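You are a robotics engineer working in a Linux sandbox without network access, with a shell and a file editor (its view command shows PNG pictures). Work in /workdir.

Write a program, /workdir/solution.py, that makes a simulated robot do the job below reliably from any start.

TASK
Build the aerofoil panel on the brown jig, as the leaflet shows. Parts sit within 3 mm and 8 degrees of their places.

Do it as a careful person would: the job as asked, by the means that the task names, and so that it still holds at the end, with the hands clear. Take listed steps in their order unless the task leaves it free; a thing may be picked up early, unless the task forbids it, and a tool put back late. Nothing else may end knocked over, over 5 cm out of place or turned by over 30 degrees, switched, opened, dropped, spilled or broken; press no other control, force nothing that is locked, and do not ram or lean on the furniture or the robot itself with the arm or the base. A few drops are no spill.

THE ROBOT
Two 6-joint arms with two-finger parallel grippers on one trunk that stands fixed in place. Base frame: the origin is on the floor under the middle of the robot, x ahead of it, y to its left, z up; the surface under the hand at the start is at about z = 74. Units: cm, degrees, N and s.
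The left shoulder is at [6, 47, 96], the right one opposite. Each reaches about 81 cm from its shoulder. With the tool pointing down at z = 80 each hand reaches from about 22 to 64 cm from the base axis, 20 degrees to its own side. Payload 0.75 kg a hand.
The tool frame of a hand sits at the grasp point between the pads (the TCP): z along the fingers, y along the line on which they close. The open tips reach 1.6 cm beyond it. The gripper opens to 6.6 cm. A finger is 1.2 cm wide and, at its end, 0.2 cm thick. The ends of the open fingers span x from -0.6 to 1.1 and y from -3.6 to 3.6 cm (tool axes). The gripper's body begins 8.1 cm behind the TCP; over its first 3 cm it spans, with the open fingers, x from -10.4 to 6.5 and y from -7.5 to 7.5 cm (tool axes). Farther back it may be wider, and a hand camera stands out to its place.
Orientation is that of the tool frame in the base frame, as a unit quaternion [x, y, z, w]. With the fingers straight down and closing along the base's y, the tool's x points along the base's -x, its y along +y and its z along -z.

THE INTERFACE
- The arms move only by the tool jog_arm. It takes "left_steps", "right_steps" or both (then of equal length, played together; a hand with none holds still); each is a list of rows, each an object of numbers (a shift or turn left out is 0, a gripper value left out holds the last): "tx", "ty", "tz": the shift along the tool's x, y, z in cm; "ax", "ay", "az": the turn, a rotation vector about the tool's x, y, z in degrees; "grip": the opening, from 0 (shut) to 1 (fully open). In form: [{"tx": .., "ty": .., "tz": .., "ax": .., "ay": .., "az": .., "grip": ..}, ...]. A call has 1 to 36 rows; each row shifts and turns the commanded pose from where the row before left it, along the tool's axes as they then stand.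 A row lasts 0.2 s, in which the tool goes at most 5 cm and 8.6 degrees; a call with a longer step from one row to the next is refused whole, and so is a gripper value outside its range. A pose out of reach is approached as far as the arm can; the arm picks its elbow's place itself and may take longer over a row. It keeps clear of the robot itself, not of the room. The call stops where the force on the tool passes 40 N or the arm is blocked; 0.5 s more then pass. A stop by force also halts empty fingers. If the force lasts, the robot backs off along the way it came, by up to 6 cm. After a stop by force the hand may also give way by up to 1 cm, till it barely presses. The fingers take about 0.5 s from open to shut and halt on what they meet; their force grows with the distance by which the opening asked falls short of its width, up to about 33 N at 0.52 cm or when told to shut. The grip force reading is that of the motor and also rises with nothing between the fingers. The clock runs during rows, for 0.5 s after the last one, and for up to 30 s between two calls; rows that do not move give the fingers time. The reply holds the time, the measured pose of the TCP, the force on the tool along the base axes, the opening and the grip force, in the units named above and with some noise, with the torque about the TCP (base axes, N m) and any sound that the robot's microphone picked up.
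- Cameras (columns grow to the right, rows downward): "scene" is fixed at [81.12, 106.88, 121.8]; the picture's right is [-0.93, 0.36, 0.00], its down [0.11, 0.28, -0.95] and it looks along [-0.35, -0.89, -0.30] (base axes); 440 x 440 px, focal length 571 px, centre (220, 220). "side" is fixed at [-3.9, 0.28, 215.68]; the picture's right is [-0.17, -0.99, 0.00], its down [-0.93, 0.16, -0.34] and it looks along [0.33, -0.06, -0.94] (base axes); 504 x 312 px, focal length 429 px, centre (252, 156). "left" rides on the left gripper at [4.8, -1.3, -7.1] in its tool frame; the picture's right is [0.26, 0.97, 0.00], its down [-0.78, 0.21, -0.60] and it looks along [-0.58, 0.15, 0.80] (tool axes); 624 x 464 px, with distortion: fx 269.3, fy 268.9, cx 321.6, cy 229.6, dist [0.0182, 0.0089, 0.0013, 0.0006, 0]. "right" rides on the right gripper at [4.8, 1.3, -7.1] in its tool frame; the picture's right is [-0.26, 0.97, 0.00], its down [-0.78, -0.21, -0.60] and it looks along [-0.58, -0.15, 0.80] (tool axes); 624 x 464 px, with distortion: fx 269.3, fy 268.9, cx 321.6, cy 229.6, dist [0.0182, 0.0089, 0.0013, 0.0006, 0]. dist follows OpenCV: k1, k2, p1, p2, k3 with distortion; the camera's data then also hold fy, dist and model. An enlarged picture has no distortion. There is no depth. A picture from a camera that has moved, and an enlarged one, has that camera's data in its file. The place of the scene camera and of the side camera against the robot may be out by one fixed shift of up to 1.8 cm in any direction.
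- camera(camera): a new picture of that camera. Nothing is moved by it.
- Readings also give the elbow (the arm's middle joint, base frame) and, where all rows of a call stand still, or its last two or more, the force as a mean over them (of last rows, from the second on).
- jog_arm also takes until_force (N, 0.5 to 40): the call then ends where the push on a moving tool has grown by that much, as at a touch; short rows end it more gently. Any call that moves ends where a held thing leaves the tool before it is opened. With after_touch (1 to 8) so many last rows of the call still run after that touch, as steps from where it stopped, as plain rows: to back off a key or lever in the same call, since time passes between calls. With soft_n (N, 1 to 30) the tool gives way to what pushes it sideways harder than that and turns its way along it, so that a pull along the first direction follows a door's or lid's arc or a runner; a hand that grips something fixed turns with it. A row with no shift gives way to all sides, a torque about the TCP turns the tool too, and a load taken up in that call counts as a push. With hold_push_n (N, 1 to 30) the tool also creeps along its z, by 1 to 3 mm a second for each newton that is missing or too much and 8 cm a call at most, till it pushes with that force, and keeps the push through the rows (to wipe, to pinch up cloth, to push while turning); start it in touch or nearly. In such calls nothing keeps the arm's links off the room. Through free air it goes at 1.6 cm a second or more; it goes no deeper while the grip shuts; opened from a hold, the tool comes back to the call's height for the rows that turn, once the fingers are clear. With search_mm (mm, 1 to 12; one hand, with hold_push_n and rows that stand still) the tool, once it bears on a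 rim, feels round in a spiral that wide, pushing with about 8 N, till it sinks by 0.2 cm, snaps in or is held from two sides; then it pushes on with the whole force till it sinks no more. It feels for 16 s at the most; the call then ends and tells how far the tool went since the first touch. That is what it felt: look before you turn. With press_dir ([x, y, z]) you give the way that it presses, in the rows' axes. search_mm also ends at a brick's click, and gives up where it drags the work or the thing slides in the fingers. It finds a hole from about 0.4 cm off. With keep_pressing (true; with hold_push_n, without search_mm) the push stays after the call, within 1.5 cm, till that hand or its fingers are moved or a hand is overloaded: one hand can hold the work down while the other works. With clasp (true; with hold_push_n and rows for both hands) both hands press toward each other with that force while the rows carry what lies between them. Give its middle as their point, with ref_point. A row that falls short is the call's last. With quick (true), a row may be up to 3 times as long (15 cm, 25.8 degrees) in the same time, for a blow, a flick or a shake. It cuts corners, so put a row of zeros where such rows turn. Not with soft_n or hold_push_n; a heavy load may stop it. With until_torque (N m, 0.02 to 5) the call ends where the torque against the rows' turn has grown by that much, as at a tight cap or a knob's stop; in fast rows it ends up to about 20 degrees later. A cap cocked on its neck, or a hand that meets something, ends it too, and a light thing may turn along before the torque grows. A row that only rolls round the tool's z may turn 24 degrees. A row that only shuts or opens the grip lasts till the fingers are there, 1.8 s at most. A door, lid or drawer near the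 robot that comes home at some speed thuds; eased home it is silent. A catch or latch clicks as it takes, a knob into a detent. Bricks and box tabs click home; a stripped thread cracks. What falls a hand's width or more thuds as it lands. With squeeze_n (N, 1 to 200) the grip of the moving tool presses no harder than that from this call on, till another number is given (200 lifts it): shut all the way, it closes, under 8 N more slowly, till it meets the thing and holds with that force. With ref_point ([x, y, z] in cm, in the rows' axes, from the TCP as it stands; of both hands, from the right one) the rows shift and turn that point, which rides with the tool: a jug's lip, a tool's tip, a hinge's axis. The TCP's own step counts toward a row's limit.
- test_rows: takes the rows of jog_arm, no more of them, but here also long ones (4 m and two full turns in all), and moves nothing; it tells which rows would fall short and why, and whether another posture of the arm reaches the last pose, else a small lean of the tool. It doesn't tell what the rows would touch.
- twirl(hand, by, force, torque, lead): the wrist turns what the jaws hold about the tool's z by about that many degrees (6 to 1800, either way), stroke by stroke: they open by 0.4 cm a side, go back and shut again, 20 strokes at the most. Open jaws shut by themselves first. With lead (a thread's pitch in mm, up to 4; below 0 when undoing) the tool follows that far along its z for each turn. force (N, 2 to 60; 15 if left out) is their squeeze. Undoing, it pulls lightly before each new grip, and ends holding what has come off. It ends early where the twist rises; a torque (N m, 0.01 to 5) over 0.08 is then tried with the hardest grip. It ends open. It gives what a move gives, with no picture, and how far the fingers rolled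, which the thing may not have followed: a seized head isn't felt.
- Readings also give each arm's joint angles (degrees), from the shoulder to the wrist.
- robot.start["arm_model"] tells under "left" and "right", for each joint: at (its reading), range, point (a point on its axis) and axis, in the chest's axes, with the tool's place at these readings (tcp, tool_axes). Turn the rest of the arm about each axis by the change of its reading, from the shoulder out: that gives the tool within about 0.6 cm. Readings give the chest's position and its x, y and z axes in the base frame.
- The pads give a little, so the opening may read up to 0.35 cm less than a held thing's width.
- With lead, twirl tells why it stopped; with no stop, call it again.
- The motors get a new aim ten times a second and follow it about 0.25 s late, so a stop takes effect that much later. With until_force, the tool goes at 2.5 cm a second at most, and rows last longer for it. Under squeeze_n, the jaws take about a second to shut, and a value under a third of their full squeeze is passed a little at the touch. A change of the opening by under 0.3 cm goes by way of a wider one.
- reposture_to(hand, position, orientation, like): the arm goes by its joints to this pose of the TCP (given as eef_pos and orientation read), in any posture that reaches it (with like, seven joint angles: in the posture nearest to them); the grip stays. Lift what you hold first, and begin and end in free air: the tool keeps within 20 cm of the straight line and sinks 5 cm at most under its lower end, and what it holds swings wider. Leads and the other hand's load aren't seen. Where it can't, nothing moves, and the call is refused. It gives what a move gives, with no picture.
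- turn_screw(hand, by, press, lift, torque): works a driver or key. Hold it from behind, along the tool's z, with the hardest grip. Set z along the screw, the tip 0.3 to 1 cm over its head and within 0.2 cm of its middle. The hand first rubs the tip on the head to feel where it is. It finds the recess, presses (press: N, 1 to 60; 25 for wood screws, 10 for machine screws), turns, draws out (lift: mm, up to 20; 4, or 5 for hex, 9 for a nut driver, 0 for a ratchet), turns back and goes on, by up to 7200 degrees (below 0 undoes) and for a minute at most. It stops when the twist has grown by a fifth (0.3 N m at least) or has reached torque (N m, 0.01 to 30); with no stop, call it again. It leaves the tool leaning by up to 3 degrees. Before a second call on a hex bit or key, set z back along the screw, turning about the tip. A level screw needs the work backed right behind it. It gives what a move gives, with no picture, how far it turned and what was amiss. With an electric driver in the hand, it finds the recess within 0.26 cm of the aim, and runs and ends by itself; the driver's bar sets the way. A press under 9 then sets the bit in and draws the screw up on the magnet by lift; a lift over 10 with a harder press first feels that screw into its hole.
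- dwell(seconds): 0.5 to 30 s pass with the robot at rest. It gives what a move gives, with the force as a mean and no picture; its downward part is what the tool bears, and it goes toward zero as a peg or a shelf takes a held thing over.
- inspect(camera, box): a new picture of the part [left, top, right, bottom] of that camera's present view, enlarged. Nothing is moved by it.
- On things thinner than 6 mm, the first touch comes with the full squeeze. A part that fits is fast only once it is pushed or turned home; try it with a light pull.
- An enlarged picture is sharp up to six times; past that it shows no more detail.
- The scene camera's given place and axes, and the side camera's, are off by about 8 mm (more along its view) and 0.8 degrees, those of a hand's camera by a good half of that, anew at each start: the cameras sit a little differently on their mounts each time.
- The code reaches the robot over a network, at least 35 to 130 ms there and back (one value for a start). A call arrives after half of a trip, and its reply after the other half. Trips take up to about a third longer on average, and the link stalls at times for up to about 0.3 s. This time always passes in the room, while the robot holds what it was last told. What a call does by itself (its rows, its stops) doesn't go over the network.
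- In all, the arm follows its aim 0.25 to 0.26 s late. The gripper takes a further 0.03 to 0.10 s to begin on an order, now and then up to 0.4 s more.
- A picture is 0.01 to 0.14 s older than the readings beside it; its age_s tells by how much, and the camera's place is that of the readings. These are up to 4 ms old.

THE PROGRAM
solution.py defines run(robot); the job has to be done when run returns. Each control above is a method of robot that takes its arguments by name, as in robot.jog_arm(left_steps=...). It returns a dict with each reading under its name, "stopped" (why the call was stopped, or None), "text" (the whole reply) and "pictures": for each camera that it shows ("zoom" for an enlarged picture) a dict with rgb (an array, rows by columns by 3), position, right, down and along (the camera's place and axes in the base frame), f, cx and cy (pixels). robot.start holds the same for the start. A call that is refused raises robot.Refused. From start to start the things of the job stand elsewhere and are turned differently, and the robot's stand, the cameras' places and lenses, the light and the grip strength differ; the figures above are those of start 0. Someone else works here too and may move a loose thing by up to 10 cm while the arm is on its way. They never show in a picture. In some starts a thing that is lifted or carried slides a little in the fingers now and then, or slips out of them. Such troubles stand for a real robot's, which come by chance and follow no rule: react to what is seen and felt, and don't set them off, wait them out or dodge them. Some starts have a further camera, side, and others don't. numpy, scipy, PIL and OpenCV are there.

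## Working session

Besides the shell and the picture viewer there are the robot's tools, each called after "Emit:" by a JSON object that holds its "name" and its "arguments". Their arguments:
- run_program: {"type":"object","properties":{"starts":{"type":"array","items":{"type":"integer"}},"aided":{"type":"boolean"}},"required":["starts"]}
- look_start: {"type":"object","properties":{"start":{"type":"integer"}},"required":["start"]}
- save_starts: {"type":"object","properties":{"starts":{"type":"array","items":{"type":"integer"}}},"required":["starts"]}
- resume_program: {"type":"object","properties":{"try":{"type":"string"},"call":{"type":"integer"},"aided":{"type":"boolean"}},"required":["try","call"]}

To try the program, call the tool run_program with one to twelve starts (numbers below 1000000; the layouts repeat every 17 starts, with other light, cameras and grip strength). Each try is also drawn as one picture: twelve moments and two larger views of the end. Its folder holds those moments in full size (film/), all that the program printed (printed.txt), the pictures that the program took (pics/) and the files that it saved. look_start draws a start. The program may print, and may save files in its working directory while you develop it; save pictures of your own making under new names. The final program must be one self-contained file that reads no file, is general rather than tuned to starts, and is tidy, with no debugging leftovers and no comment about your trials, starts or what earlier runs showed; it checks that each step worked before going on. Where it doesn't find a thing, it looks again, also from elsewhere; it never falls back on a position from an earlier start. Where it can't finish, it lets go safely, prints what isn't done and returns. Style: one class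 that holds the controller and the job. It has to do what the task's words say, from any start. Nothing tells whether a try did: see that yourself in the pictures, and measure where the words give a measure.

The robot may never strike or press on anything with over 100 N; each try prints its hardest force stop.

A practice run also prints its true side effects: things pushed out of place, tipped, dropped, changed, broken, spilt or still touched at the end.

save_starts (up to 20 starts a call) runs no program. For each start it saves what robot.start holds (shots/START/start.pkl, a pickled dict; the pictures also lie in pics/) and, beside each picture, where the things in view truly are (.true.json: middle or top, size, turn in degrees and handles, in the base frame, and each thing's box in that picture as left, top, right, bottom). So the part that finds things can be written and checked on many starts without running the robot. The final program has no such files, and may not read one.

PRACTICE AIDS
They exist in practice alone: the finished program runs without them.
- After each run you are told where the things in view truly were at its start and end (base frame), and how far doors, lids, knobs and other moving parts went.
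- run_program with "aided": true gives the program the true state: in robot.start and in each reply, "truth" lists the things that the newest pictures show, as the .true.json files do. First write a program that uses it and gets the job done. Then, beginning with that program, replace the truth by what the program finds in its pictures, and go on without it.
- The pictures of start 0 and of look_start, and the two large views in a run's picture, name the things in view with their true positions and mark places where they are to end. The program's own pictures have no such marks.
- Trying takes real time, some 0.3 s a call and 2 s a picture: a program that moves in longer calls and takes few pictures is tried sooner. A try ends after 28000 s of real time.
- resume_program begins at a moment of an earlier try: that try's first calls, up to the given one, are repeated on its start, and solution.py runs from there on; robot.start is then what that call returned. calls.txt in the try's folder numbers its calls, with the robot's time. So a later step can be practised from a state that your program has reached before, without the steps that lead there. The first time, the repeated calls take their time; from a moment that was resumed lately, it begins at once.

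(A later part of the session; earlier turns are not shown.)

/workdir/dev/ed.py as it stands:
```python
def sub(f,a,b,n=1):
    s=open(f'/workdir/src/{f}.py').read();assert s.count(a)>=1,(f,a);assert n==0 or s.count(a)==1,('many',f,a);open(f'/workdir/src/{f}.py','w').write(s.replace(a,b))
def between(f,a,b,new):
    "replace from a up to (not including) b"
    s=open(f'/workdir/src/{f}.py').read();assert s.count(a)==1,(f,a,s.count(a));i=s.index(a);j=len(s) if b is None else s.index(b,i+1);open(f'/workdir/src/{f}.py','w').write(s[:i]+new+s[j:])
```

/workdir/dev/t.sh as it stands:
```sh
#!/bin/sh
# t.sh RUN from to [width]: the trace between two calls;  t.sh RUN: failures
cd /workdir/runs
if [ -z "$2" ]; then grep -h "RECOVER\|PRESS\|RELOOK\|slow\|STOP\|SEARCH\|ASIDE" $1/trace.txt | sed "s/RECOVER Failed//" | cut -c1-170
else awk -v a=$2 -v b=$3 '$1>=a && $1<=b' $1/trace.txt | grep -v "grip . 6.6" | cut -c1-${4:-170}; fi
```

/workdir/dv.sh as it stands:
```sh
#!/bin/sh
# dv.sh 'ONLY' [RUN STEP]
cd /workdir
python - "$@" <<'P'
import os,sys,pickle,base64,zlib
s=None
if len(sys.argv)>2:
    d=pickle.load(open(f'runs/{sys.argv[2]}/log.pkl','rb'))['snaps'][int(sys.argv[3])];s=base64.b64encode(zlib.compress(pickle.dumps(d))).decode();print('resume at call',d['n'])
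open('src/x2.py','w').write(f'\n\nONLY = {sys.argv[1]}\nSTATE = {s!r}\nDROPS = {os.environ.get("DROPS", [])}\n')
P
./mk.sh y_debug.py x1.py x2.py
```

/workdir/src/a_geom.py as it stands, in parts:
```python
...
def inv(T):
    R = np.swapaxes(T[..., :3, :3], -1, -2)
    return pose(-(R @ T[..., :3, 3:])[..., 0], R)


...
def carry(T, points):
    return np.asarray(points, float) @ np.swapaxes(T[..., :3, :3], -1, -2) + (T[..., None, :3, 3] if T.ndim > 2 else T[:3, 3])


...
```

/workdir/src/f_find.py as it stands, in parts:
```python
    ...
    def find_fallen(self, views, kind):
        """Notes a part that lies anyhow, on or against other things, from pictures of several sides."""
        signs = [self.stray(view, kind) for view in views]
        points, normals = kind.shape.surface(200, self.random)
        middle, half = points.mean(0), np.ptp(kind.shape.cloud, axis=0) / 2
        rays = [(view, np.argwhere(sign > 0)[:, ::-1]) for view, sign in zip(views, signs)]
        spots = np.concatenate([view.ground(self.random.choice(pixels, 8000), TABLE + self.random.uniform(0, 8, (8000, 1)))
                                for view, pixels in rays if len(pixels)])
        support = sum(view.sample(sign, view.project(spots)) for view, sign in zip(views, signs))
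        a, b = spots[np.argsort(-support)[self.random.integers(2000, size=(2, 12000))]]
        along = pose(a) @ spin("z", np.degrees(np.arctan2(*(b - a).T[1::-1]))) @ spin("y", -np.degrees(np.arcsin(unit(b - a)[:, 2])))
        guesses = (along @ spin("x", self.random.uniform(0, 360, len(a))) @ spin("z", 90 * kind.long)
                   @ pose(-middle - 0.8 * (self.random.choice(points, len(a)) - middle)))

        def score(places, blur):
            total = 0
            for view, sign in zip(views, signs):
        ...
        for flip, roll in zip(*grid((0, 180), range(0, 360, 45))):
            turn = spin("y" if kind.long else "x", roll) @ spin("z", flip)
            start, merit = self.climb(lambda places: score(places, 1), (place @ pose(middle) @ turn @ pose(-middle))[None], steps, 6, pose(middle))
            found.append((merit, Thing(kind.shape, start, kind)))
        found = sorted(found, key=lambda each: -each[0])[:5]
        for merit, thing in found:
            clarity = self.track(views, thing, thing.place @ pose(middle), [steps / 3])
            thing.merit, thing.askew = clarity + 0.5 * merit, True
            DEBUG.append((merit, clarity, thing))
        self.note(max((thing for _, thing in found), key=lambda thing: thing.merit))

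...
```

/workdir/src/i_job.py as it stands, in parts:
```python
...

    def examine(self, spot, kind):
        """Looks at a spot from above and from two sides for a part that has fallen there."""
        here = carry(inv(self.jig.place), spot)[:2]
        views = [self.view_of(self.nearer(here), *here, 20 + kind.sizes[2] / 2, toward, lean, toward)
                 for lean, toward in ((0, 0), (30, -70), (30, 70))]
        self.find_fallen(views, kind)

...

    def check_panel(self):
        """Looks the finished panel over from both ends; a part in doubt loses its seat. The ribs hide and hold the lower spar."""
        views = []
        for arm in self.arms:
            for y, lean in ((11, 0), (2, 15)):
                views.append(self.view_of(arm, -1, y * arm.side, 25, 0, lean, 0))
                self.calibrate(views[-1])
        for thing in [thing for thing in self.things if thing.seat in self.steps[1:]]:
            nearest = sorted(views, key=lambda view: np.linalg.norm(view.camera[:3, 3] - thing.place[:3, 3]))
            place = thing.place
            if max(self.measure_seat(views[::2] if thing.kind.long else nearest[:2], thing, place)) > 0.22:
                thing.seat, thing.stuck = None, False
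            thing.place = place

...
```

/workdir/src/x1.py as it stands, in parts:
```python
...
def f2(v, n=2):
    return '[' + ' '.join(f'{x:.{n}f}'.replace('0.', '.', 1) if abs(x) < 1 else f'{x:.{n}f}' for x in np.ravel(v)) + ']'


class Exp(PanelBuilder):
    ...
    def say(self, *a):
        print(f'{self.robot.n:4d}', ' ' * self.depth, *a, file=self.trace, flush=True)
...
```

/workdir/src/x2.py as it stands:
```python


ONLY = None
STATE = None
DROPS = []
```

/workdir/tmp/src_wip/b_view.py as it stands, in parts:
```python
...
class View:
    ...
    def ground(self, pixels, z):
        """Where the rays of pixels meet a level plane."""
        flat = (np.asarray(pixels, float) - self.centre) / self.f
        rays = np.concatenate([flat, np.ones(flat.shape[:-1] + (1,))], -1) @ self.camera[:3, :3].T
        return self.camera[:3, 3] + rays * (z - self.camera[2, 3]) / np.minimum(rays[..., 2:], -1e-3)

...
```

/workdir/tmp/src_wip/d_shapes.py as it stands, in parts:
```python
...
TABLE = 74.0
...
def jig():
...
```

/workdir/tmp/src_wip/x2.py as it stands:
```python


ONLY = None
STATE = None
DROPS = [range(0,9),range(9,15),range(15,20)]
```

```bash
cd /workdir/dev; python - <<'P'
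from ed import *
sub('f_find','''            DEBUG.append((merit, clarity, thing))
''','')
sub('f_find','''        rays = [(view, np.argwhere(sign > 0)[:, ::-1]) for view, sign in zip(views, signs)]
        spots = np.concatenate([view.ground(self.random.choice(pixels, 8000), TABLE + self.random.uniform(0, 8, (8000, 1)))
                                for view, pixels in rays if len(pixels)])
''','''        spots = [view.ground(self.random.choice(np.argwhere(sign > 0)[:, ::-1], 8000), TABLE + self.random.uniform(0, 8, (8000, 1)))
                 for view, sign in zip(views, signs) if sign.max() > 0]
        if len(spots) < 2:
            return
        spots = np.concatenate(spots)
''')
sub('x1','''    def check_panel(self):''','''    def examine(self, spot, kind):
        self.say('EXAMINE', kind.name, f2(carry(inv(self.jig.place), spot), 1)); self.out += ' E'; super().examine(spot, kind)
    def check_panel(self):''')
P
cd ..; DROPS='[range(0,9),range(9,15),range(15,20)]' ./dv.sh None
```

```text
(no output)
```

Emit:
{"name": "run_program", "arguments": {"starts": [110,111,113,114,115,116,117,118,119,120]}}

```text
start 110: the program ran to its end; ended at 942 s after 605 calls; force stops 0; side effects: none; picture: runs/038_start110/film.png
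truly, at the start (base frame, cm): plywood rib middle [53.0, 29.1, 76.3], turned -90.0 degrees; plywood rib middle [53.0, 26.5, 76.3], turned -90.0 degrees; end rib middle [53.0, 23.9, 76.3], turned -90.0 degrees; plywood rib middle [53.0, 21.3, 76.3], turned -90.0 degrees; plywood rib middle [53.0, 18.7, 76.3], turned -90.0 degrees; plywood rib middle [53.0, 16.1, 76.3], turned -90.0 degrees; end rib middle [53.0, 13.5, 76.3], turned -90.0 degrees; plywood rib middle [53.0, 10.9, 76.3], turned -90.0 degrees; spruce spar middle [34.1, -13.0, 75.6], turned -90.0 degrees; spruce spar middle [40.1, -13.0, 75.6], turned -90.0 degrees; carbon tube middle [37.2, -13.0, 75.6], turned -90.0 degrees; foam nose block middle [34.1, -57.5, 75.3], turned 168.0 degrees; foam nose block middle [38.8, -36.0, 75.3], turned -19.0 degrees; foam nose block middle [74.7, -43.2, 75.3], turned 81.0 degrees; foam nose block middle [60.0, -49.8, 75.3], turned 81.0 degrees; foam nose block middle [70.9, -50.5, 75.3], turned -143.0 degrees
truly, at the end (base frame, cm): plywood rib middle [54.5, -15.3, 76.5], turned -90.0 degrees; plywood rib middle [54.5, -10.8, 76.5], turned -90.0 degrees; end rib middle [54.5, 3.2, 76.5], turned -90.0 degrees; plywood rib middle [54.5, -6.1, 76.5], turned -90.0 degrees; plywood rib middle [54.5, -19.9, 76.5], turned -90.0 degrees; plywood rib middle [54.5, -1.5, 76.5], turned -90.0 degrees; end rib middle [54.5, -29.2, 76.5], turned -90.0 degrees; plywood rib middle [54.5, -24.5, 76.5], turned -90.0 degrees; spruce spar middle [51.0, -12.9, 76.2], turned 90.0 degrees; spruce spar middle [40.1, -13.0, 75.6], turned -90.0 degrees; carbon tube middle [37.2, -13.0, 75.6], turned -90.0 degrees; foam nose block middle [48.3, -26.8, 77.1], turned -90.0 degrees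; foam nose block middle [48.3, -8.5, 77.1], turned -90.0 degrees; foam nose block middle [72.3, -28.1, 75.3], turned 32.0 degrees; foam nose block middle [48.3, -22.2, 77.1], turned -90.0 degrees; foam nose block middle [48.2, -3.8, 77.1], turned -90.0 degrees
jig [54.6 -12.4]  s:57 D14@584 14:29!!!!!!!!!!!!! cpu 77 Not done: foam block (part 15), tray (part 16), servo (part 17), spruc

start 111: the program ran to its end; ended at 1442 s after 920 calls; force stops 0; side effects: none; picture: runs/038_start111/film.png
truly, at the start (base frame, cm): plywood rib middle [48.0, 29.1, 76.3], turned -90.0 degrees; plywood rib middle [48.0, 26.5, 76.3], turned -90.0 degrees; end rib middle [48.0, 23.9, 76.3], turned -90.0 degrees; plywood rib middle [48.0, 21.3, 76.3], turned -90.0 degrees; plywood rib middle [48.0, 18.7, 76.3], turned -90.0 degrees; plywood rib middle [48.0, 16.1, 76.3], turned -90.0 degrees; end rib middle [48.0, 13.5, 76.3], turned -90.0 degrees; plywood rib middle [48.0, 10.9, 76.3], turned -90.0 degrees; spruce spar middle [29.1, -13.0, 75.6], turned -90.0 degrees; spruce spar middle [35.1, -13.0, 75.6], turned -90.0 degrees; carbon tube middle [32.2, -13.0, 75.6], turned -90.0 degrees; foam nose block middle [36.4, -49.6, 75.3], turned -125.0 degrees; foam nose block middle [60.8, -58.5, 75.3], turned -176.0 degrees; foam nose block middle [38.0, -56.5, 75.3], turned 81.0 degrees; foam nose block middle [48.7, -46.0, 75.3], turned -155.0 degrees; foam nose block middle [48.1, -54.4, 75.3], turned 103.0 degrees
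truly, at the end (base frame, cm): plywood rib middle [49.5, -15.3, 76.5], turned -90.0 degrees; plywood rib middle [49.5, -10.7, 76.5], turned -90.0 degrees; end rib middle [49.5, 3.2, 76.5], turned -90.0 degrees; plywood rib middle [49.5, -1.5, 76.5], turned -90.0 degrees; plywood rib middle [49.5, -19.9, 76.5], turned -90.0 degrees; plywood rib middle [49.5, -6.1, 76.5], turned -90.0 degrees; end rib middle [49.5, -29.2, 76.5], turned -90.0 degrees; plywood rib middle [49.5, -24.5, 76.5], turned -90.0 degrees; spruce spar middle [46.0, -13.0, 76.2], turned -90.0 degrees; spruce spar middle [46.1, -13.0, 78.0], turned 90.0 degrees; carbon tube middle [52.2, -13.0, 77.1], turned 90.0 degrees; foam nose block middle [43.2, -3.7, 77.1], turned -90.0 degrees; foam nose block middle [43.3, -26.8, 77.1], turned -90.0 degrees; foam nose block middle [43.2, 0.9, 77.1], turned -90.0 degrees; foam nose block middle [43.2, -8.4, 77.1], turned -90.0 degrees; foam nose block middle [43.3, -17.7, 77.1], turned -90.0 degrees
jig [49.3 -12.6]  s:65 P L 0:61 D2@176 E 2:65! D9@478 E E E 9:61! P L 13:37!! D17@768 17:51! L PS L cpu 146 The panel is built.

start 113: the program ran to its end; ended at 1571 s after 987 calls; force stops 0; side effects: none; picture: runs/038_start113/film.png
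truly, at the start (base frame, cm): plywood rib middle [48.0, 34.1, 76.3], turned -90.0 degrees; plywood rib middle [48.0, 31.5, 76.3], turned -90.0 degrees; end rib middle [48.0, 28.9, 76.3], turned -90.0 degrees; plywood rib middle [48.0, 26.3, 76.3], turned -90.0 degrees; plywood rib middle [48.0, 23.7, 76.3], turned -90.0 degrees; plywood rib middle [48.0, 21.1, 76.3], turned -90.0 degrees; end rib middle [48.0, 18.5, 76.3], turned -90.0 degrees; plywood rib middle [48.0, 15.9, 76.3], turned -90.0 degrees; spruce spar middle [25.5, -11.4, 74.4], turned -90.0 degrees; spruce spar middle [35.1, -8.0, 75.6], turned -90.0 degrees; carbon tube middle [32.2, -8.0, 75.6], turned -90.0 degrees; foam nose block middle [38.6, -53.1, 75.3], turned 3.0 degrees; foam nose block middle [69.1, -39.3, 75.3], turned 17.0 degrees; foam nose block middle [50.4, -52.1, 75.3], turned -120.0 degrees; foam nose block middle [44.1, -33.8, 75.3], turned 31.0 degrees; foam nose block middle [52.7, -35.0, 75.3], turned -104.0 degrees
truly, at the end (base frame, cm): plywood rib middle [49.5, -19.5, 76.5], turned -90.0 degrees; plywood rib middle [49.5, -14.9, 76.5], turned -90.0 degrees; end rib middle [49.5, 8.2, 76.5], turned -90.0 degrees; plywood rib middle [49.5, -10.3, 76.5], turned -90.0 degrees; plywood rib middle [49.5, 3.5, 76.5], turned -90.0 degrees; plywood rib middle [49.5, -1.1, 76.5], turned -90.0 degrees; end rib middle [49.5, -24.2, 76.5], turned -90.0 degrees; plywood rib middle [49.5, -5.7, 76.5], turned -90.0 degrees; spruce spar middle [46.1, -7.9, 78.0], turned 90.0 degrees; spruce spar middle [46.0, -8.0, 76.2], turned -90.0 degrees; carbon tube middle [52.3, -8.0, 77.1], turned -90.0 degrees; foam nose block middle [43.1, -12.7, 77.1], turned -90.0 degrees; foam nose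 block middle [43.3, 5.8, 77.1], turned -90.0 degrees; foam nose block middle [43.1, 1.3, 77.1], turned -90.0 degrees; foam nose block middle [43.3, -3.3, 77.1], turned -90.0 degrees; foam nose block middle [43.3, -21.8, 77.1], turned -90.0 degrees
jig [49.4 -7.4]  s:57 P L D8@409 E 8:49! D9@463 E 9:52! E E PS L 12:76!! 13:38! 17:36!! D18@836 P L P L P L 18:109! L L L L cpu 148 The panel is built.

start 114: the program ran to its end; ended at 2044 s after 1200 calls; force stops 0; side effects: none; picture: runs/038_start114/film.png
truly, at the start (base frame, cm): plywood rib middle [48.0, 34.1, 76.3], turned -90.0 degrees; plywood rib middle [48.0, 31.5, 76.3], turned -90.0 degrees; end rib middle [48.0, 28.9, 76.3], turned -90.0 degrees; plywood rib middle [48.0, 26.3, 76.3], turned -90.0 degrees; plywood rib middle [48.0, 23.7, 76.3], turned -90.0 degrees; plywood rib middle [48.0, 21.1, 76.3], turned -90.0 degrees; end rib middle [48.0, 18.5, 76.3], turned -90.0 degrees; plywood rib middle [48.0, 15.9, 76.3], turned -90.0 degrees; spruce spar middle [29.1, -8.0, 75.6], turned -90.0 degrees; spruce spar middle [36.6, -4.5, 75.2], turned -96.0 degrees; carbon tube middle [32.2, -8.0, 75.6], turned -90.0 degrees; foam nose block middle [48.4, -37.5, 75.3], turned 100.0 degrees; foam nose block middle [54.5, -47.7, 75.3], turned -70.0 degrees; foam nose block middle [43.0, -49.9, 75.3], turned -137.0 degrees; foam nose block middle [28.3, -41.5, 75.3], turned -1.0 degrees; foam nose block middle [59.1, -35.6, 75.3], turned 87.0 degrees
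truly, at the end (base frame, cm): plywood rib middle [49.5, -19.5, 76.5], turned -90.0 degrees; plywood rib middle [49.5, -14.9, 76.5], turned -90.0 degrees; end rib middle [49.5, 8.2, 76.5], turned -90.0 degrees; plywood rib middle [49.5, -10.3, 76.5], turned -90.0 degrees; plywood rib middle [49.5, 3.6, 76.5], turned -90.0 degrees; plywood rib middle [49.5, -1.1, 76.5], turned -90.0 degrees; end rib middle [49.5, -24.2, 76.5], turned -90.0 degrees; plywood rib middle [49.5, -5.7, 76.5], turned -90.0 degrees; spruce spar middle [46.0, -8.0, 76.2], turned 90.0 degrees; spruce spar middle [36.6, -4.5, 75.2], turned -96.0 degrees; carbon tube middle [32.2, -8.0, 75.6], turned -90.0 degrees; foam nose block middle [43.1, -17.3, 77.1], turned -90.0 degrees; foam nose block middle [43.1, -21.8, 77.1], turned -90.0 degrees; foam nose block middle [43.2, -12.5, 77.1], turned -90.0 degrees; foam nose block middle [43.3, 1.2, 77.1], turned -90.0 degrees; foam nose block middle [51.1, 0.3, 78.6], turned -35.0 degrees
jig [49.3 -7.7]  s:57 P L 0:61 D8@409 E 8:54! P L D14@629 E E E E E E E E 14:579!!!!!!!!!!!!! cpu 159 Not done: foam block (part 15), tray (part 16), servo (part 17), spruc

start 115: the program ran to its end; ended at 1344 s after 933 calls; force stops 0; side effects: wg rib7 on the floor; picture: runs/038_start115/film.png
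truly, at the start (base frame, cm): plywood rib middle [48.0, 34.1, 76.3], turned -90.0 degrees; plywood rib middle [48.0, 31.5, 76.3], turned -90.0 degrees; end rib middle [48.0, 28.9, 76.3], turned -90.0 degrees; plywood rib middle [48.0, 26.3, 76.3], turned -90.0 degrees; plywood rib middle [48.0, 23.7, 76.3], turned -90.0 degrees; plywood rib middle [48.0, 21.1, 76.3], turned -90.0 degrees; end rib middle [48.0, 18.5, 76.3], turned -90.0 degrees; plywood rib middle [48.0, 15.9, 76.3], turned -90.0 degrees; spruce spar middle [29.1, -8.0, 75.6], turned -90.0 degrees; spruce spar middle [36.4, -11.6, 75.6], turned -90.0 degrees; carbon tube middle [32.2, -8.0, 75.6], turned -90.0 degrees; foam nose block middle [58.2, -48.6, 75.3], turned 22.0 degrees; foam nose block middle [46.5, -32.6, 75.3], turned 5.0 degrees; foam nose block middle [32.4, -51.1, 75.3], turned -29.0 degrees; foam nose block middle [40.4, -55.0, 75.3], turned -4.0 degrees; foam nose block middle [42.8, -39.5, 75.3], turned 0.0 degrees
truly, at the end (base frame, cm): plywood rib middle [49.5, -14.9, 76.5], turned -90.0 degrees; plywood rib middle [49.5, -10.3, 76.5], turned -90.0 degrees; end rib middle [49.5, -24.2, 76.5], turned -90.0 degrees; plywood rib middle [49.5, 3.5, 76.5], turned -90.0 degrees; plywood rib middle [49.5, -1.1, 76.5], turned -90.0 degrees; plywood rib middle [49.5, -5.7, 76.5], turned -90.0 degrees; end rib middle [61.7, 9.6, 0.3], turned -37.0 degrees; plywood rib middle [49.5, -19.5, 76.5], turned -90.0 degrees; spruce spar middle [29.1, -7.9, 75.6], turned -90.0 degrees; spruce spar middle [46.0, -7.9, 76.2], turned 90.0 degrees; carbon tube middle [32.2, -8.0, 75.6], turned -90.0 degrees; foam nose block middle [58.2, -48.6, 75.3], turned 22.0 degrees; foam nose block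 middle [46.5, -32.6, 75.3], turned 5.0 degrees; foam nose block middle [32.4, -51.1, 75.3], turned -29.0 degrees; foam nose block middle [40.4, -55.0, 75.3], turned -4.0 degrees; foam nose block middle [42.8, -39.5, 75.3], turned 0.0 degrees
jig [49.1 -8.0]  s:59 D1@120 1:110! 8:501!!!!!!!!!!!!! cpu 70 Not done: end rib (part 9), foam block (part 10), foam block (part 11)

start 116: the program ran to its end; ended at 1126 s after 738 calls; force stops 0; side effects: none; picture: runs/038_start116/film.png
truly, at the start (base frame, cm): plywood rib middle [53.0, 29.1, 76.3], turned -90.0 degrees; plywood rib middle [53.0, 26.5, 76.3], turned -90.0 degrees; end rib middle [53.0, 23.9, 76.3], turned -90.0 degrees; plywood rib middle [53.0, 21.3, 76.3], turned -90.0 degrees; plywood rib middle [53.0, 18.7, 76.3], turned -90.0 degrees; plywood rib middle [53.0, 16.1, 76.3], turned -90.0 degrees; end rib middle [53.0, 13.5, 76.3], turned -90.0 degrees; plywood rib middle [53.0, 10.9, 76.3], turned -90.0 degrees; spruce spar middle [34.1, -13.0, 75.6], turned -90.0 degrees; spruce spar middle [40.1, -13.0, 75.6], turned -90.0 degrees; carbon tube middle [37.2, -13.0, 75.6], turned -90.0 degrees; foam nose block middle [48.4, -61.4, 75.3], turned 30.0 degrees; foam nose block middle [57.7, -40.3, 75.3], turned 21.0 degrees; foam nose block middle [40.4, -59.4, 75.3], turned -64.0 degrees; foam nose block middle [61.3, -58.2, 75.3], turned -170.0 degrees; foam nose block middle [54.4, -48.5, 75.3], turned 146.0 degrees
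truly, at the end (base frame, cm): plywood rib middle [54.5, -15.3, 76.5], turned -90.0 degrees; plywood rib middle [54.5, -10.7, 76.5], turned -90.0 degrees; end rib middle [54.5, 3.2, 76.5], turned -90.0 degrees; plywood rib middle [54.5, -6.1, 76.5], turned -90.0 degrees; plywood rib middle [54.5, -1.5, 76.5], turned -90.0 degrees; plywood rib middle [54.5, -19.9, 76.5], turned -90.0 degrees; end rib middle [54.5, -29.2, 76.5], turned -90.0 degrees; plywood rib middle [54.5, -24.5, 76.5], turned -90.0 degrees; spruce spar middle [51.0, -12.9, 76.2], turned 90.0 degrees; spruce spar middle [43.6, -13.3, 74.4], turned -92.0 degrees; carbon tube middle [37.2, -13.0, 75.6], turned -90.0 degrees; foam nose block middle [48.2, -3.9, 77.1], turned -90.0 degrees; foam nose block middle [48.2, -26.9, 77.1], turned -90.0 degrees; foam nose block middle [48.2, 0.8, 77.1], turned -90.0 degrees; foam nose block middle [48.3, -8.4, 77.1], turned -90.0 degrees; foam nose block middle [48.2, -17.7, 77.1], turned -90.0 degrees
jig [54.5 -13.0]  s:57 D4@230 E 4:66! D10@479 10:42! D17@722 17:24!!!!!!!!!!!!! cpu 101 Not done: spruce spar (part 18), carbon tube (part 19), pitot block (p

start 117: the program ran to its end; ended at 1795 s after 1129 calls; force stops 0; side effects: none; picture: runs/038_start117/film.png
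truly, at the start (base frame, cm): plywood rib middle [58.0, 34.1, 76.3], turned -90.0 degrees; plywood rib middle [58.0, 31.5, 76.3], turned -90.0 degrees; end rib middle [58.0, 28.9, 76.3], turned -90.0 degrees; plywood rib middle [58.0, 26.3, 76.3], turned -90.0 degrees; plywood rib middle [58.0, 23.7, 76.3], turned -90.0 degrees; plywood rib middle [58.0, 21.1, 76.3], turned -90.0 degrees; end rib middle [58.0, 18.5, 76.3], turned -90.0 degrees; plywood rib middle [58.0, 15.9, 76.3], turned -90.0 degrees; spruce spar middle [39.1, -8.0, 75.6], turned -90.0 degrees; spruce spar middle [45.1, -8.0, 75.6], turned -90.0 degrees; carbon tube middle [42.2, -8.0, 75.6], turned -90.0 degrees; foam nose block middle [49.1, -43.2, 75.3], turned 100.0 degrees; foam nose block middle [70.0, -31.6, 75.3], turned 56.0 degrees; foam nose block middle [71.2, -50.7, 75.3], turned -61.0 degrees; foam nose block middle [53.0, -34.1, 75.3], turned -147.0 degrees; foam nose block middle [40.2, -34.8, 75.3], turned 8.0 degrees
truly, at the end (base frame, cm): plywood rib middle [59.5, -19.5, 76.5], turned -90.0 degrees; plywood rib middle [59.5, -14.9, 76.5], turned -90.0 degrees; end rib middle [59.5, -24.2, 76.5], turned -90.0 degrees; plywood rib middle [59.5, -10.3, 76.5], turned -90.0 degrees; plywood rib middle [59.5, -5.7, 76.5], turned -90.0 degrees; plywood rib middle [59.5, 3.5, 76.5], turned -90.0 degrees; end rib middle [59.5, 8.2, 76.5], turned -90.0 degrees; plywood rib middle [59.5, -1.1, 76.5], turned -90.0 degrees; spruce spar middle [56.0, -8.0, 76.2], turned -90.0 degrees; spruce spar middle [56.1, -7.9, 78.0], turned -90.0 degrees; carbon tube middle [62.2, -8.1, 77.1], turned -90.0 degrees; foam nose block middle [53.2, -17.3, 77.1], turned -90.0 degrees; foam nose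 block middle [53.2, 5.8, 77.1], turned -90.0 degrees; foam nose block middle [53.3, -3.3, 77.1], turned -90.0 degrees; foam nose block middle [53.3, -21.8, 77.1], turned -90.0 degrees; foam nose block middle [53.3, -12.7, 77.1], turned -90.0 degrees
jig [59.6 -7.9]  s:59 0:70 D7@402 E E E 7:168!! PS L D14@786 14:78! P L 15:69 16:63! D18@1037 18:50! cpu 144 The panel is built.

start 118: the program ran to its end; ended at 1355 s after 930 calls; force stops 0; side effects: none; picture: runs/038_start118/film.png
truly, at the start (base frame, cm): plywood rib middle [48.0, 29.1, 76.3], turned -90.0 degrees; plywood rib middle [48.0, 26.5, 76.3], turned -90.0 degrees; end rib middle [48.0, 23.9, 76.3], turned -90.0 degrees; plywood rib middle [48.0, 21.3, 76.3], turned -90.0 degrees; plywood rib middle [48.0, 18.7, 76.3], turned -90.0 degrees; plywood rib middle [48.0, 16.1, 76.3], turned -90.0 degrees; end rib middle [48.0, 13.5, 76.3], turned -90.0 degrees; plywood rib middle [48.0, 10.9, 76.3], turned -90.0 degrees; spruce spar middle [26.9, -12.5, 74.4], turned -91.0 degrees; spruce spar middle [35.1, -13.0, 75.6], turned -90.0 degrees; carbon tube middle [32.2, -13.0, 75.6], turned -90.0 degrees; foam nose block middle [57.6, -52.2, 75.3], turned -102.0 degrees; foam nose block middle [37.1, -42.0, 75.3], turned 103.0 degrees; foam nose block middle [28.5, -46.0, 75.3], turned -74.0 degrees; foam nose block middle [62.5, -43.1, 75.3], turned -137.0 degrees; foam nose block middle [53.4, -62.4, 75.3], turned -35.0 degrees
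truly, at the end (base frame, cm): plywood rib middle [49.5, -15.3, 76.5], turned -90.0 degrees; plywood rib middle [49.5, -10.7, 76.5], turned -90.0 degrees; end rib middle [49.5, 3.2, 76.5], turned -90.0 degrees; plywood rib middle [49.5, -1.5, 76.5], turned -90.0 degrees; plywood rib middle [49.5, -6.1, 76.5], turned -90.0 degrees; plywood rib middle [49.5, -19.9, 76.5], turned -90.0 degrees; end rib middle [49.5, -29.2, 76.5], turned -90.0 degrees; plywood rib middle [49.5, -24.5, 76.5], turned -90.0 degrees; spruce spar middle [46.0, -12.9, 78.0], turned 90.0 degrees; spruce spar middle [46.0, -13.0, 76.2], turned -90.0 degrees; carbon tube middle [52.2, -12.9, 77.1], turned -90.0 degrees; foam nose block middle [43.3, -17.6, 77.1], turned -90.0 degrees; foam nose block middle [43.3, -22.2, 77.1], turned -90.0 degrees; foam nose block middle [43.1, -3.7, 77.1], turned -90.0 degrees; foam nose block middle [43.2, -26.8, 77.1], turned -90.0 degrees; foam nose block middle [43.2, 0.9, 77.1], turned -90.0 degrees
jig [49.6 -12.6]  s:57 P L 0:71! D3@224 E 3:67! D18@792 E 18:64! P L P L 19:71 L cpu 129 The panel is built.

start 119: the program ran to its end; ended at 1296 s after 872 calls; force stops 0; side effects: none; picture: runs/038_start119/film.png
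truly, at the start (base frame, cm): plywood rib middle [48.0, 34.1, 76.3], turned -90.0 degrees; plywood rib middle [48.0, 31.5, 76.3], turned -90.0 degrees; end rib middle [48.0, 28.9, 76.3], turned -90.0 degrees; plywood rib middle [48.0, 26.3, 76.3], turned -90.0 degrees; plywood rib middle [48.0, 23.7, 76.3], turned -90.0 degrees; plywood rib middle [48.0, 21.1, 76.3], turned -90.0 degrees; end rib middle [48.0, 18.5, 76.3], turned -90.0 degrees; plywood rib middle [48.0, 15.9, 76.3], turned -90.0 degrees; spruce spar middle [26.0, -8.5, 74.4], turned -88.0 degrees; spruce spar middle [35.1, -8.0, 75.6], turned -90.0 degrees; carbon tube middle [32.2, -8.0, 75.6], turned -90.0 degrees; foam nose block middle [58.3, -56.5, 75.3], turned -106.0 degrees; foam nose block middle [71.0, -41.5, 75.3], turned 154.0 degrees; foam nose block middle [33.3, -57.7, 75.3], turned 122.0 degrees; foam nose block middle [57.2, -36.3, 75.3], turned 99.0 degrees; foam nose block middle [42.7, -57.1, 75.3], turned 92.0 degrees
truly, at the end (base frame, cm): plywood rib middle [49.5, -14.9, 76.5], turned -90.0 degrees; plywood rib middle [49.5, -10.3, 76.5], turned -90.0 degrees; end rib middle [49.5, 8.2, 76.5], turned -90.0 degrees; plywood rib middle [49.5, 3.5, 76.5], turned -90.0 degrees; plywood rib middle [49.5, -1.1, 76.5], turned -90.0 degrees; plywood rib middle [49.5, -5.7, 76.5], turned -90.0 degrees; end rib middle [49.5, -24.2, 76.5], turned -90.0 degrees; plywood rib middle [49.5, -19.5, 76.5], turned -90.0 degrees; spruce spar middle [46.0, -8.0, 78.0], turned 90.0 degrees; spruce spar middle [46.0, -8.1, 76.2], turned 90.0 degrees; carbon tube middle [52.2, -8.0, 77.1], turned 90.0 degrees; foam nose block middle [43.2, 5.8, 77.1], turned -90.0 degrees; foam nose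 block middle [43.3, 1.3, 77.1], turned -90.0 degrees; foam nose block middle [43.3, -3.3, 77.1], turned -90.0 degrees; foam nose block middle [43.3, -17.2, 77.1], turned -90.0 degrees; foam nose block middle [43.2, -12.7, 77.1], turned -90.0 degrees
jig [49.8 -7.9]  s:57 P L D10@457 10:47! PS L L L L cpu 116 The panel is built.

start 120: the program ran to its end; ended at 1361 s after 927 calls; force stops 0; side effects: none; picture: runs/038_start120/film.png
truly, at the start (base frame, cm): plywood rib middle [48.0, 34.1, 76.3], turned -90.0 degrees; plywood rib middle [48.0, 31.5, 76.3], turned -90.0 degrees; end rib middle [48.0, 28.9, 76.3], turned -90.0 degrees; plywood rib middle [48.0, 26.3, 76.3], turned -90.0 degrees; plywood rib middle [48.0, 23.7, 76.3], turned -90.0 degrees; plywood rib middle [48.0, 21.1, 76.3], turned -90.0 degrees; end rib middle [48.0, 18.5, 76.3], turned -90.0 degrees; plywood rib middle [48.0, 15.9, 76.3], turned -90.0 degrees; spruce spar middle [26.6, -11.5, 74.4], turned -90.0 degrees; spruce spar middle [37.1, -3.7, 75.1], turned -93.0 degrees; carbon tube middle [32.2, -8.0, 75.6], turned -90.0 degrees; foam nose block middle [59.4, -41.7, 75.3], turned 14.0 degrees; foam nose block middle [51.4, -33.9, 75.3], turned 23.0 degrees; foam nose block middle [50.3, -50.4, 75.3], turned -97.0 degrees; foam nose block middle [33.4, -30.4, 75.3], turned 157.0 degrees; foam nose block middle [49.1, -43.2, 75.3], turned -142.0 degrees
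truly, at the end (base frame, cm): plywood rib middle [49.5, -19.5, 76.5], turned -90.0 degrees; plywood rib middle [49.5, -14.9, 76.5], turned -90.0 degrees; end rib middle [49.5, 8.2, 76.5], turned -90.0 degrees; plywood rib middle [49.5, -10.3, 76.5], turned -90.0 degrees; plywood rib middle [49.5, 3.5, 76.5], turned -90.0 degrees; plywood rib middle [49.5, -1.1, 76.5], turned -90.0 degrees; end rib middle [49.5, -24.2, 76.5], turned -90.0 degrees; plywood rib middle [49.5, -5.7, 76.5], turned -90.0 degrees; spruce spar middle [46.0, -7.9, 78.0], turned -90.0 degrees; spruce spar middle [46.0, -8.0, 76.2], turned -90.0 degrees; carbon tube middle [52.2, -8.1, 77.1], turned -90.0 degrees; foam nose block middle [43.1, -21.8, 77.1], turned -90.0 degrees; foam nose block middle [43.2, -12.7, 77.1], turned -90.0 degrees; foam nose block middle [43.2, 5.8, 77.1], turned -90.0 degrees; foam nose block middle [43.2, -3.3, 77.1], turned -90.0 degrees; foam nose block middle [43.2, -17.3, 77.1], turned -90.0 degrees
jig [48.9 -8.0]  s:57 P L L P L D13@606 E 13:61!! D18@825 18:47! L P L cpu 122 The panel is built.
```

```bash
cd /workdir; for r in runs/038_*; do echo "$r: $(grep -h 'RECOVER' $r/trace.txt | cut -c1-80 | sed 's/RECOVER Failed//; s/  */ /g' | uniq -f1 -c | sed 's/  */ /g' | head -9 | tr '\n' ';')"; done; dev/t.sh 038_start116 715 740 | grep -v "steady\|grip" | head -20; dev/t.sh 038_start114 625 720 | grep -v "steady\|grip" | head -40
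```

```text
runs/038_start110:  1 586 ('a foam block is no longer in the fingers'); 12 592 ('there is no way to bring a foam block to its place');
runs/038_start111:  1 177 ('a plywood rib is no longer in the fingers'); 1 479 ('a foam block is no longer in the fingers'); 2 628 ('a foam block is not where it was'); 1 769 ('a spruce spar is no longer in the fingers');
runs/038_start113:  1 410 ('a end rib is no longer in the fingers'); 1 466 ('a foam block is no longer in the fingers'); 2 566 ('a foam block is not where it was'); 1 647 ('the right arm did not finish a move: stopped in row 4 (rig; 2 788 ('there is no way to bring a spruce spar to its place'); 1 837 ('a carbon tube is no longer in the fingers');
runs/038_start114:  1 410 ('a end rib is no longer in the fingers'); 1 631 ('a foam block is no longer in the fingers'); 3 634 ('there is no way to bring a foam block to its place'); 2 827 ('no foam block was found'); 6 1011 ('there is no way to bring a foam block to its place'); 1 1199 ('no foam block was found');
runs/038_start115:  1 121 ('a end rib is no longer in the fingers'); 7 469 ('no end rib was found'); 2 722 ('the right arm has no view of a place'); 6 739 ('no end rib was found');
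runs/038_start116:  1 231 ('a plywood rib is no longer in the fingers'); 1 480 ('a foam block is no longer in the fingers'); 1 723 ('a spruce spar is no longer in the fingers'); 12 725 ('there is no way to bring a spruce spar to its place');
runs/038_start117:  1 403 ('a plywood rib is no longer in the fingers'); 1 452 ('no plywood rib was found'); 1 787 ('a foam block is no longer in the fingers'); 1 952 ('the fingers did not close on a part'); 1 1038 ('a carbon tube is no longer in the fingers');
runs/038_start118:  1 67 ('the right arm did not finish a move: stopped in row 6 (rig; 1 225 ('a plywood rib is no longer in the fingers'); 1 793 ('a carbon tube is no longer in the fingers');
runs/038_start119:  1 460 ('a foam block is no longer in the fingers');
runs/038_start120:  1 607 ('a foam block is no longer in the fingers'); 1 625 ('a foam block is not where it was'); 1 826 ('a carbon tube is no longer in the fingers');
 715   track r ok [.99 .91] [.05 -.02 -.14][-.1 -.6 -.1] @ [-14.01 -.10 -.16][40.8 .7 -175.2]
 715   again 1.80 [.05 -.02 -.14 -.06 -.57 -.05]
 722   track r ok [.86 .83] [-.01 -.02 -.11][-.1 -.4 .1] @ [-13.96 -.14 5.13][-40.3 -1.8 174.7]
 722  INSERT right 
 722   DROP row 2 of 9
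 723  RECOVER Failed('a spruce spar is no longer in the fingers')
 723  SEARCH spruce spar 1
 725  note spruce spar 1.90 [-10.60 -.06 -1.26][-1.3 -1.2 -1.7] True
 725  misfit [7.83 -3.06]
 725  RECOVER Failed('there is no way to bring a spruce spar to its place')
 725  SEARCH spruce spar 1
 727  note spruce spar 1.88 [-10.69 -.12 -1.41][-.7 1.8 -2.0] True
 727  misfit [7.98 -3.40]
 727  RECOVER Failed('there is no way to bring a spruce spar to its place')
 727  misfit [7.98 -3.40]
 727  RECOVER Failed('there is no way to bring a spruce spar to its place')
 727  SEARCH spruce spar 1
 729  note spruce spar 1.82 [-10.70 -.42 -1.42][1.0 3.3 -1.6] True
 729  misfit [7.93 -3.33]
 729  RECOVER Failed('there is no way to bring a spruce spar to its place')
 629   track r ok [.99 .95] [.08 .01 -.30][.1 -.2 .1] @ [9.70 -27.54 2.88][.5 -.5 176.6]
 629  INSERT right 
 629   DROP row 27 of 36
 631  RECOVER Failed('a foam block is no longer in the fingers')
 631  SEARCH foam block 1
 634  note foam block 1.70 [2.74 8.63 -.02][.1 -.0 -36.8] True
 634  RECOVER Failed('there is no way to bring a foam block to its place')
 634  SEARCH foam block 1
 636  EXAMINE foam block [2.9 8.9 .2]
 642  track l FAILED [.30 .21] [-.12 .32 -.10][14.5 .2 5.6] @ [2.10 7.48 1.34][105.4 89.3 96.3]
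 642  track l FAILED [.24 .17] [.11 .12 -.09][-11.5 5.2 -5.3] @ [2.07 7.49 1.37][104.1 89.0 96.6]
 642  track l FAILED [.31 .22] [-.13 .29 -.06][16.5 .3 4.9] @ [2.07 7.50 1.35][105.6 87.2 95.8]
 642  track l FAILED [.35 .26] [-.01 .07 .11][2.2 -5.0 -2.1] @ [3.40 8.34 .24][34.7 -10.1 -108.2]
 642  track l FAILED [.26 .22] [-.07 .11 .02][4.5 2.5 2.9] @ [4.14 8.42 .65][69.3 -38.3 -96.4]
 680  EXAMINE foam block [4.0 4.1 .2]
 687  track r FAILED [.35 .30] [-.17 -.00 .01][1.9 -.2 -9.3] @ [3.40 7.84 .03][-50.2 51.3 146.1]
 687  track r FAILED [.29 .23] [-.28 .02 -.03][-5.7 -1.2 -3.0] @ [3.33 8.50 -.78][-30.9 24.4 142.8]
 687  track r FAILED [.37 .23] [.04 -.29 -.06][-8.3 1.2 3.5] @ [2.80 9.45 1.40][45.0 144.1 -21.9]
 687  track r FAILED [.30 .19] [-.21 .08 .04][-12.8 2.6 -6.0] @ [3.20 8.52 -.85][-27.7 25.2 143.3]
 687  track r FAILED [.37 .25] [-.01 -.24 -.03][-9.1 4.5 1.6] @ [2.67 9.46 1.46][47.0 140.6 -23.5]
 689  note foam block 1.69 [2.13 9.14 -.14][.1 .0 -35.9] True
 689  RECOVER Failed('there is no way to bring a foam block to its place')
 689  RECOVER Failed('there is no way to bring a foam block to its place')
 689  SEARCH foam block 1
 692  EXAMINE foam block [3.2 8.1 .2]
 698  track l FAILED [.21 .17] [-.11 .07 -.05][-6.4 -1.3 -4.3] @ [4.19 8.49 .23][61.0 -52.7 -95.1]
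 698  track l FAILED [.24 .19] [-.09 .02 -.02][-7.4 -5.6 .3] @ [4.10 8.24 .39][59.9 -58.6 -98.9]
 698  track l FAILED [.28 .21] [-.05 .06 .03][-7.7 -5.2 .3] @ [4.07 8.28 .49][60.4 -58.0 -98.9]
 698  track l FAILED [.25 .20] [-.12 -.14 -.18][-2.3 6.5 .4] @ [1.74 8.46 1.72][-63.8 109.4 -53.3]
 698  track l FAILED [.28 .21] [-.10 -.14 -.18][-1.1 6.5 -.4] @ [1.73 8.50 1.76][-62.9 110.0 -53.6]
```

```bash
cd /workdir; ls; cat mk.sh dv.sh; wc -l src/*.py; ls runs 2>/dev/null | tail -30
```

```text
__pycache__
dev
dv.sh
mk.sh
mont.py
pics
runs
shots
solution.py
src
start0
tmp
#!/bin/sh
cd /workdir/src; cat a_geom.py b_view.py c_arm.py d_shapes.py d_kinds.py e_core.py f_find.py g_plan.py h_move.py i_job.py "$@" > ../solution.py; python -m py_compile ../solution.py
#!/bin/sh
# dv.sh 'ONLY' [RUN STEP]
cd /workdir
python - "$@" <<'P'
import os,sys,pickle,base64,zlib
s=None
if len(sys.argv)>2:
    d=pickle.load(open(f'runs/{sys.argv[2]}/log.pkl','rb'))['snaps'][int(sys.argv[3])];s=base64.b64encode(zlib.compress(pickle.dumps(d))).decode();print('resume at call',d['n'])
open('src/x2.py','w').write(f'\n\nONLY = {sys.argv[1]}\nSTATE = {s!r}\nDROPS = {os.environ.get("DROPS", [])}\n')
P
./mk.sh y_debug.py x1.py x2.py
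   293 src/a_geom.py
   161 src/b_view.py
   108 src/c_arm.py
   106 src/d_kinds.py
   160 src/d_shapes.py
   332 src/e_core.py
   372 src/f_find.py
   148 src/g_plan.py
   307 src/h_move.py
   181 src/i_job.py
   153 src/x1.py
     5 src/x2.py
    27 src/x3.py
    31 src/y_debug.py
     4 src/z_run.py
  2388 total
033_start204
033_start205
033_start206
033_start207
033_start208
033_start209
033_start210
033_start211
037_start1001
037_start1006
037_start1024
037_start1028
037_start1033
037_start1039
037_start1043
037_start1047
037_start1048
037_start1050
037_start1054
037_start209
038_start110
038_start111
038_start113
038_start114
038_start115
038_start116
038_start117
038_start118
038_start119
038_start120
```

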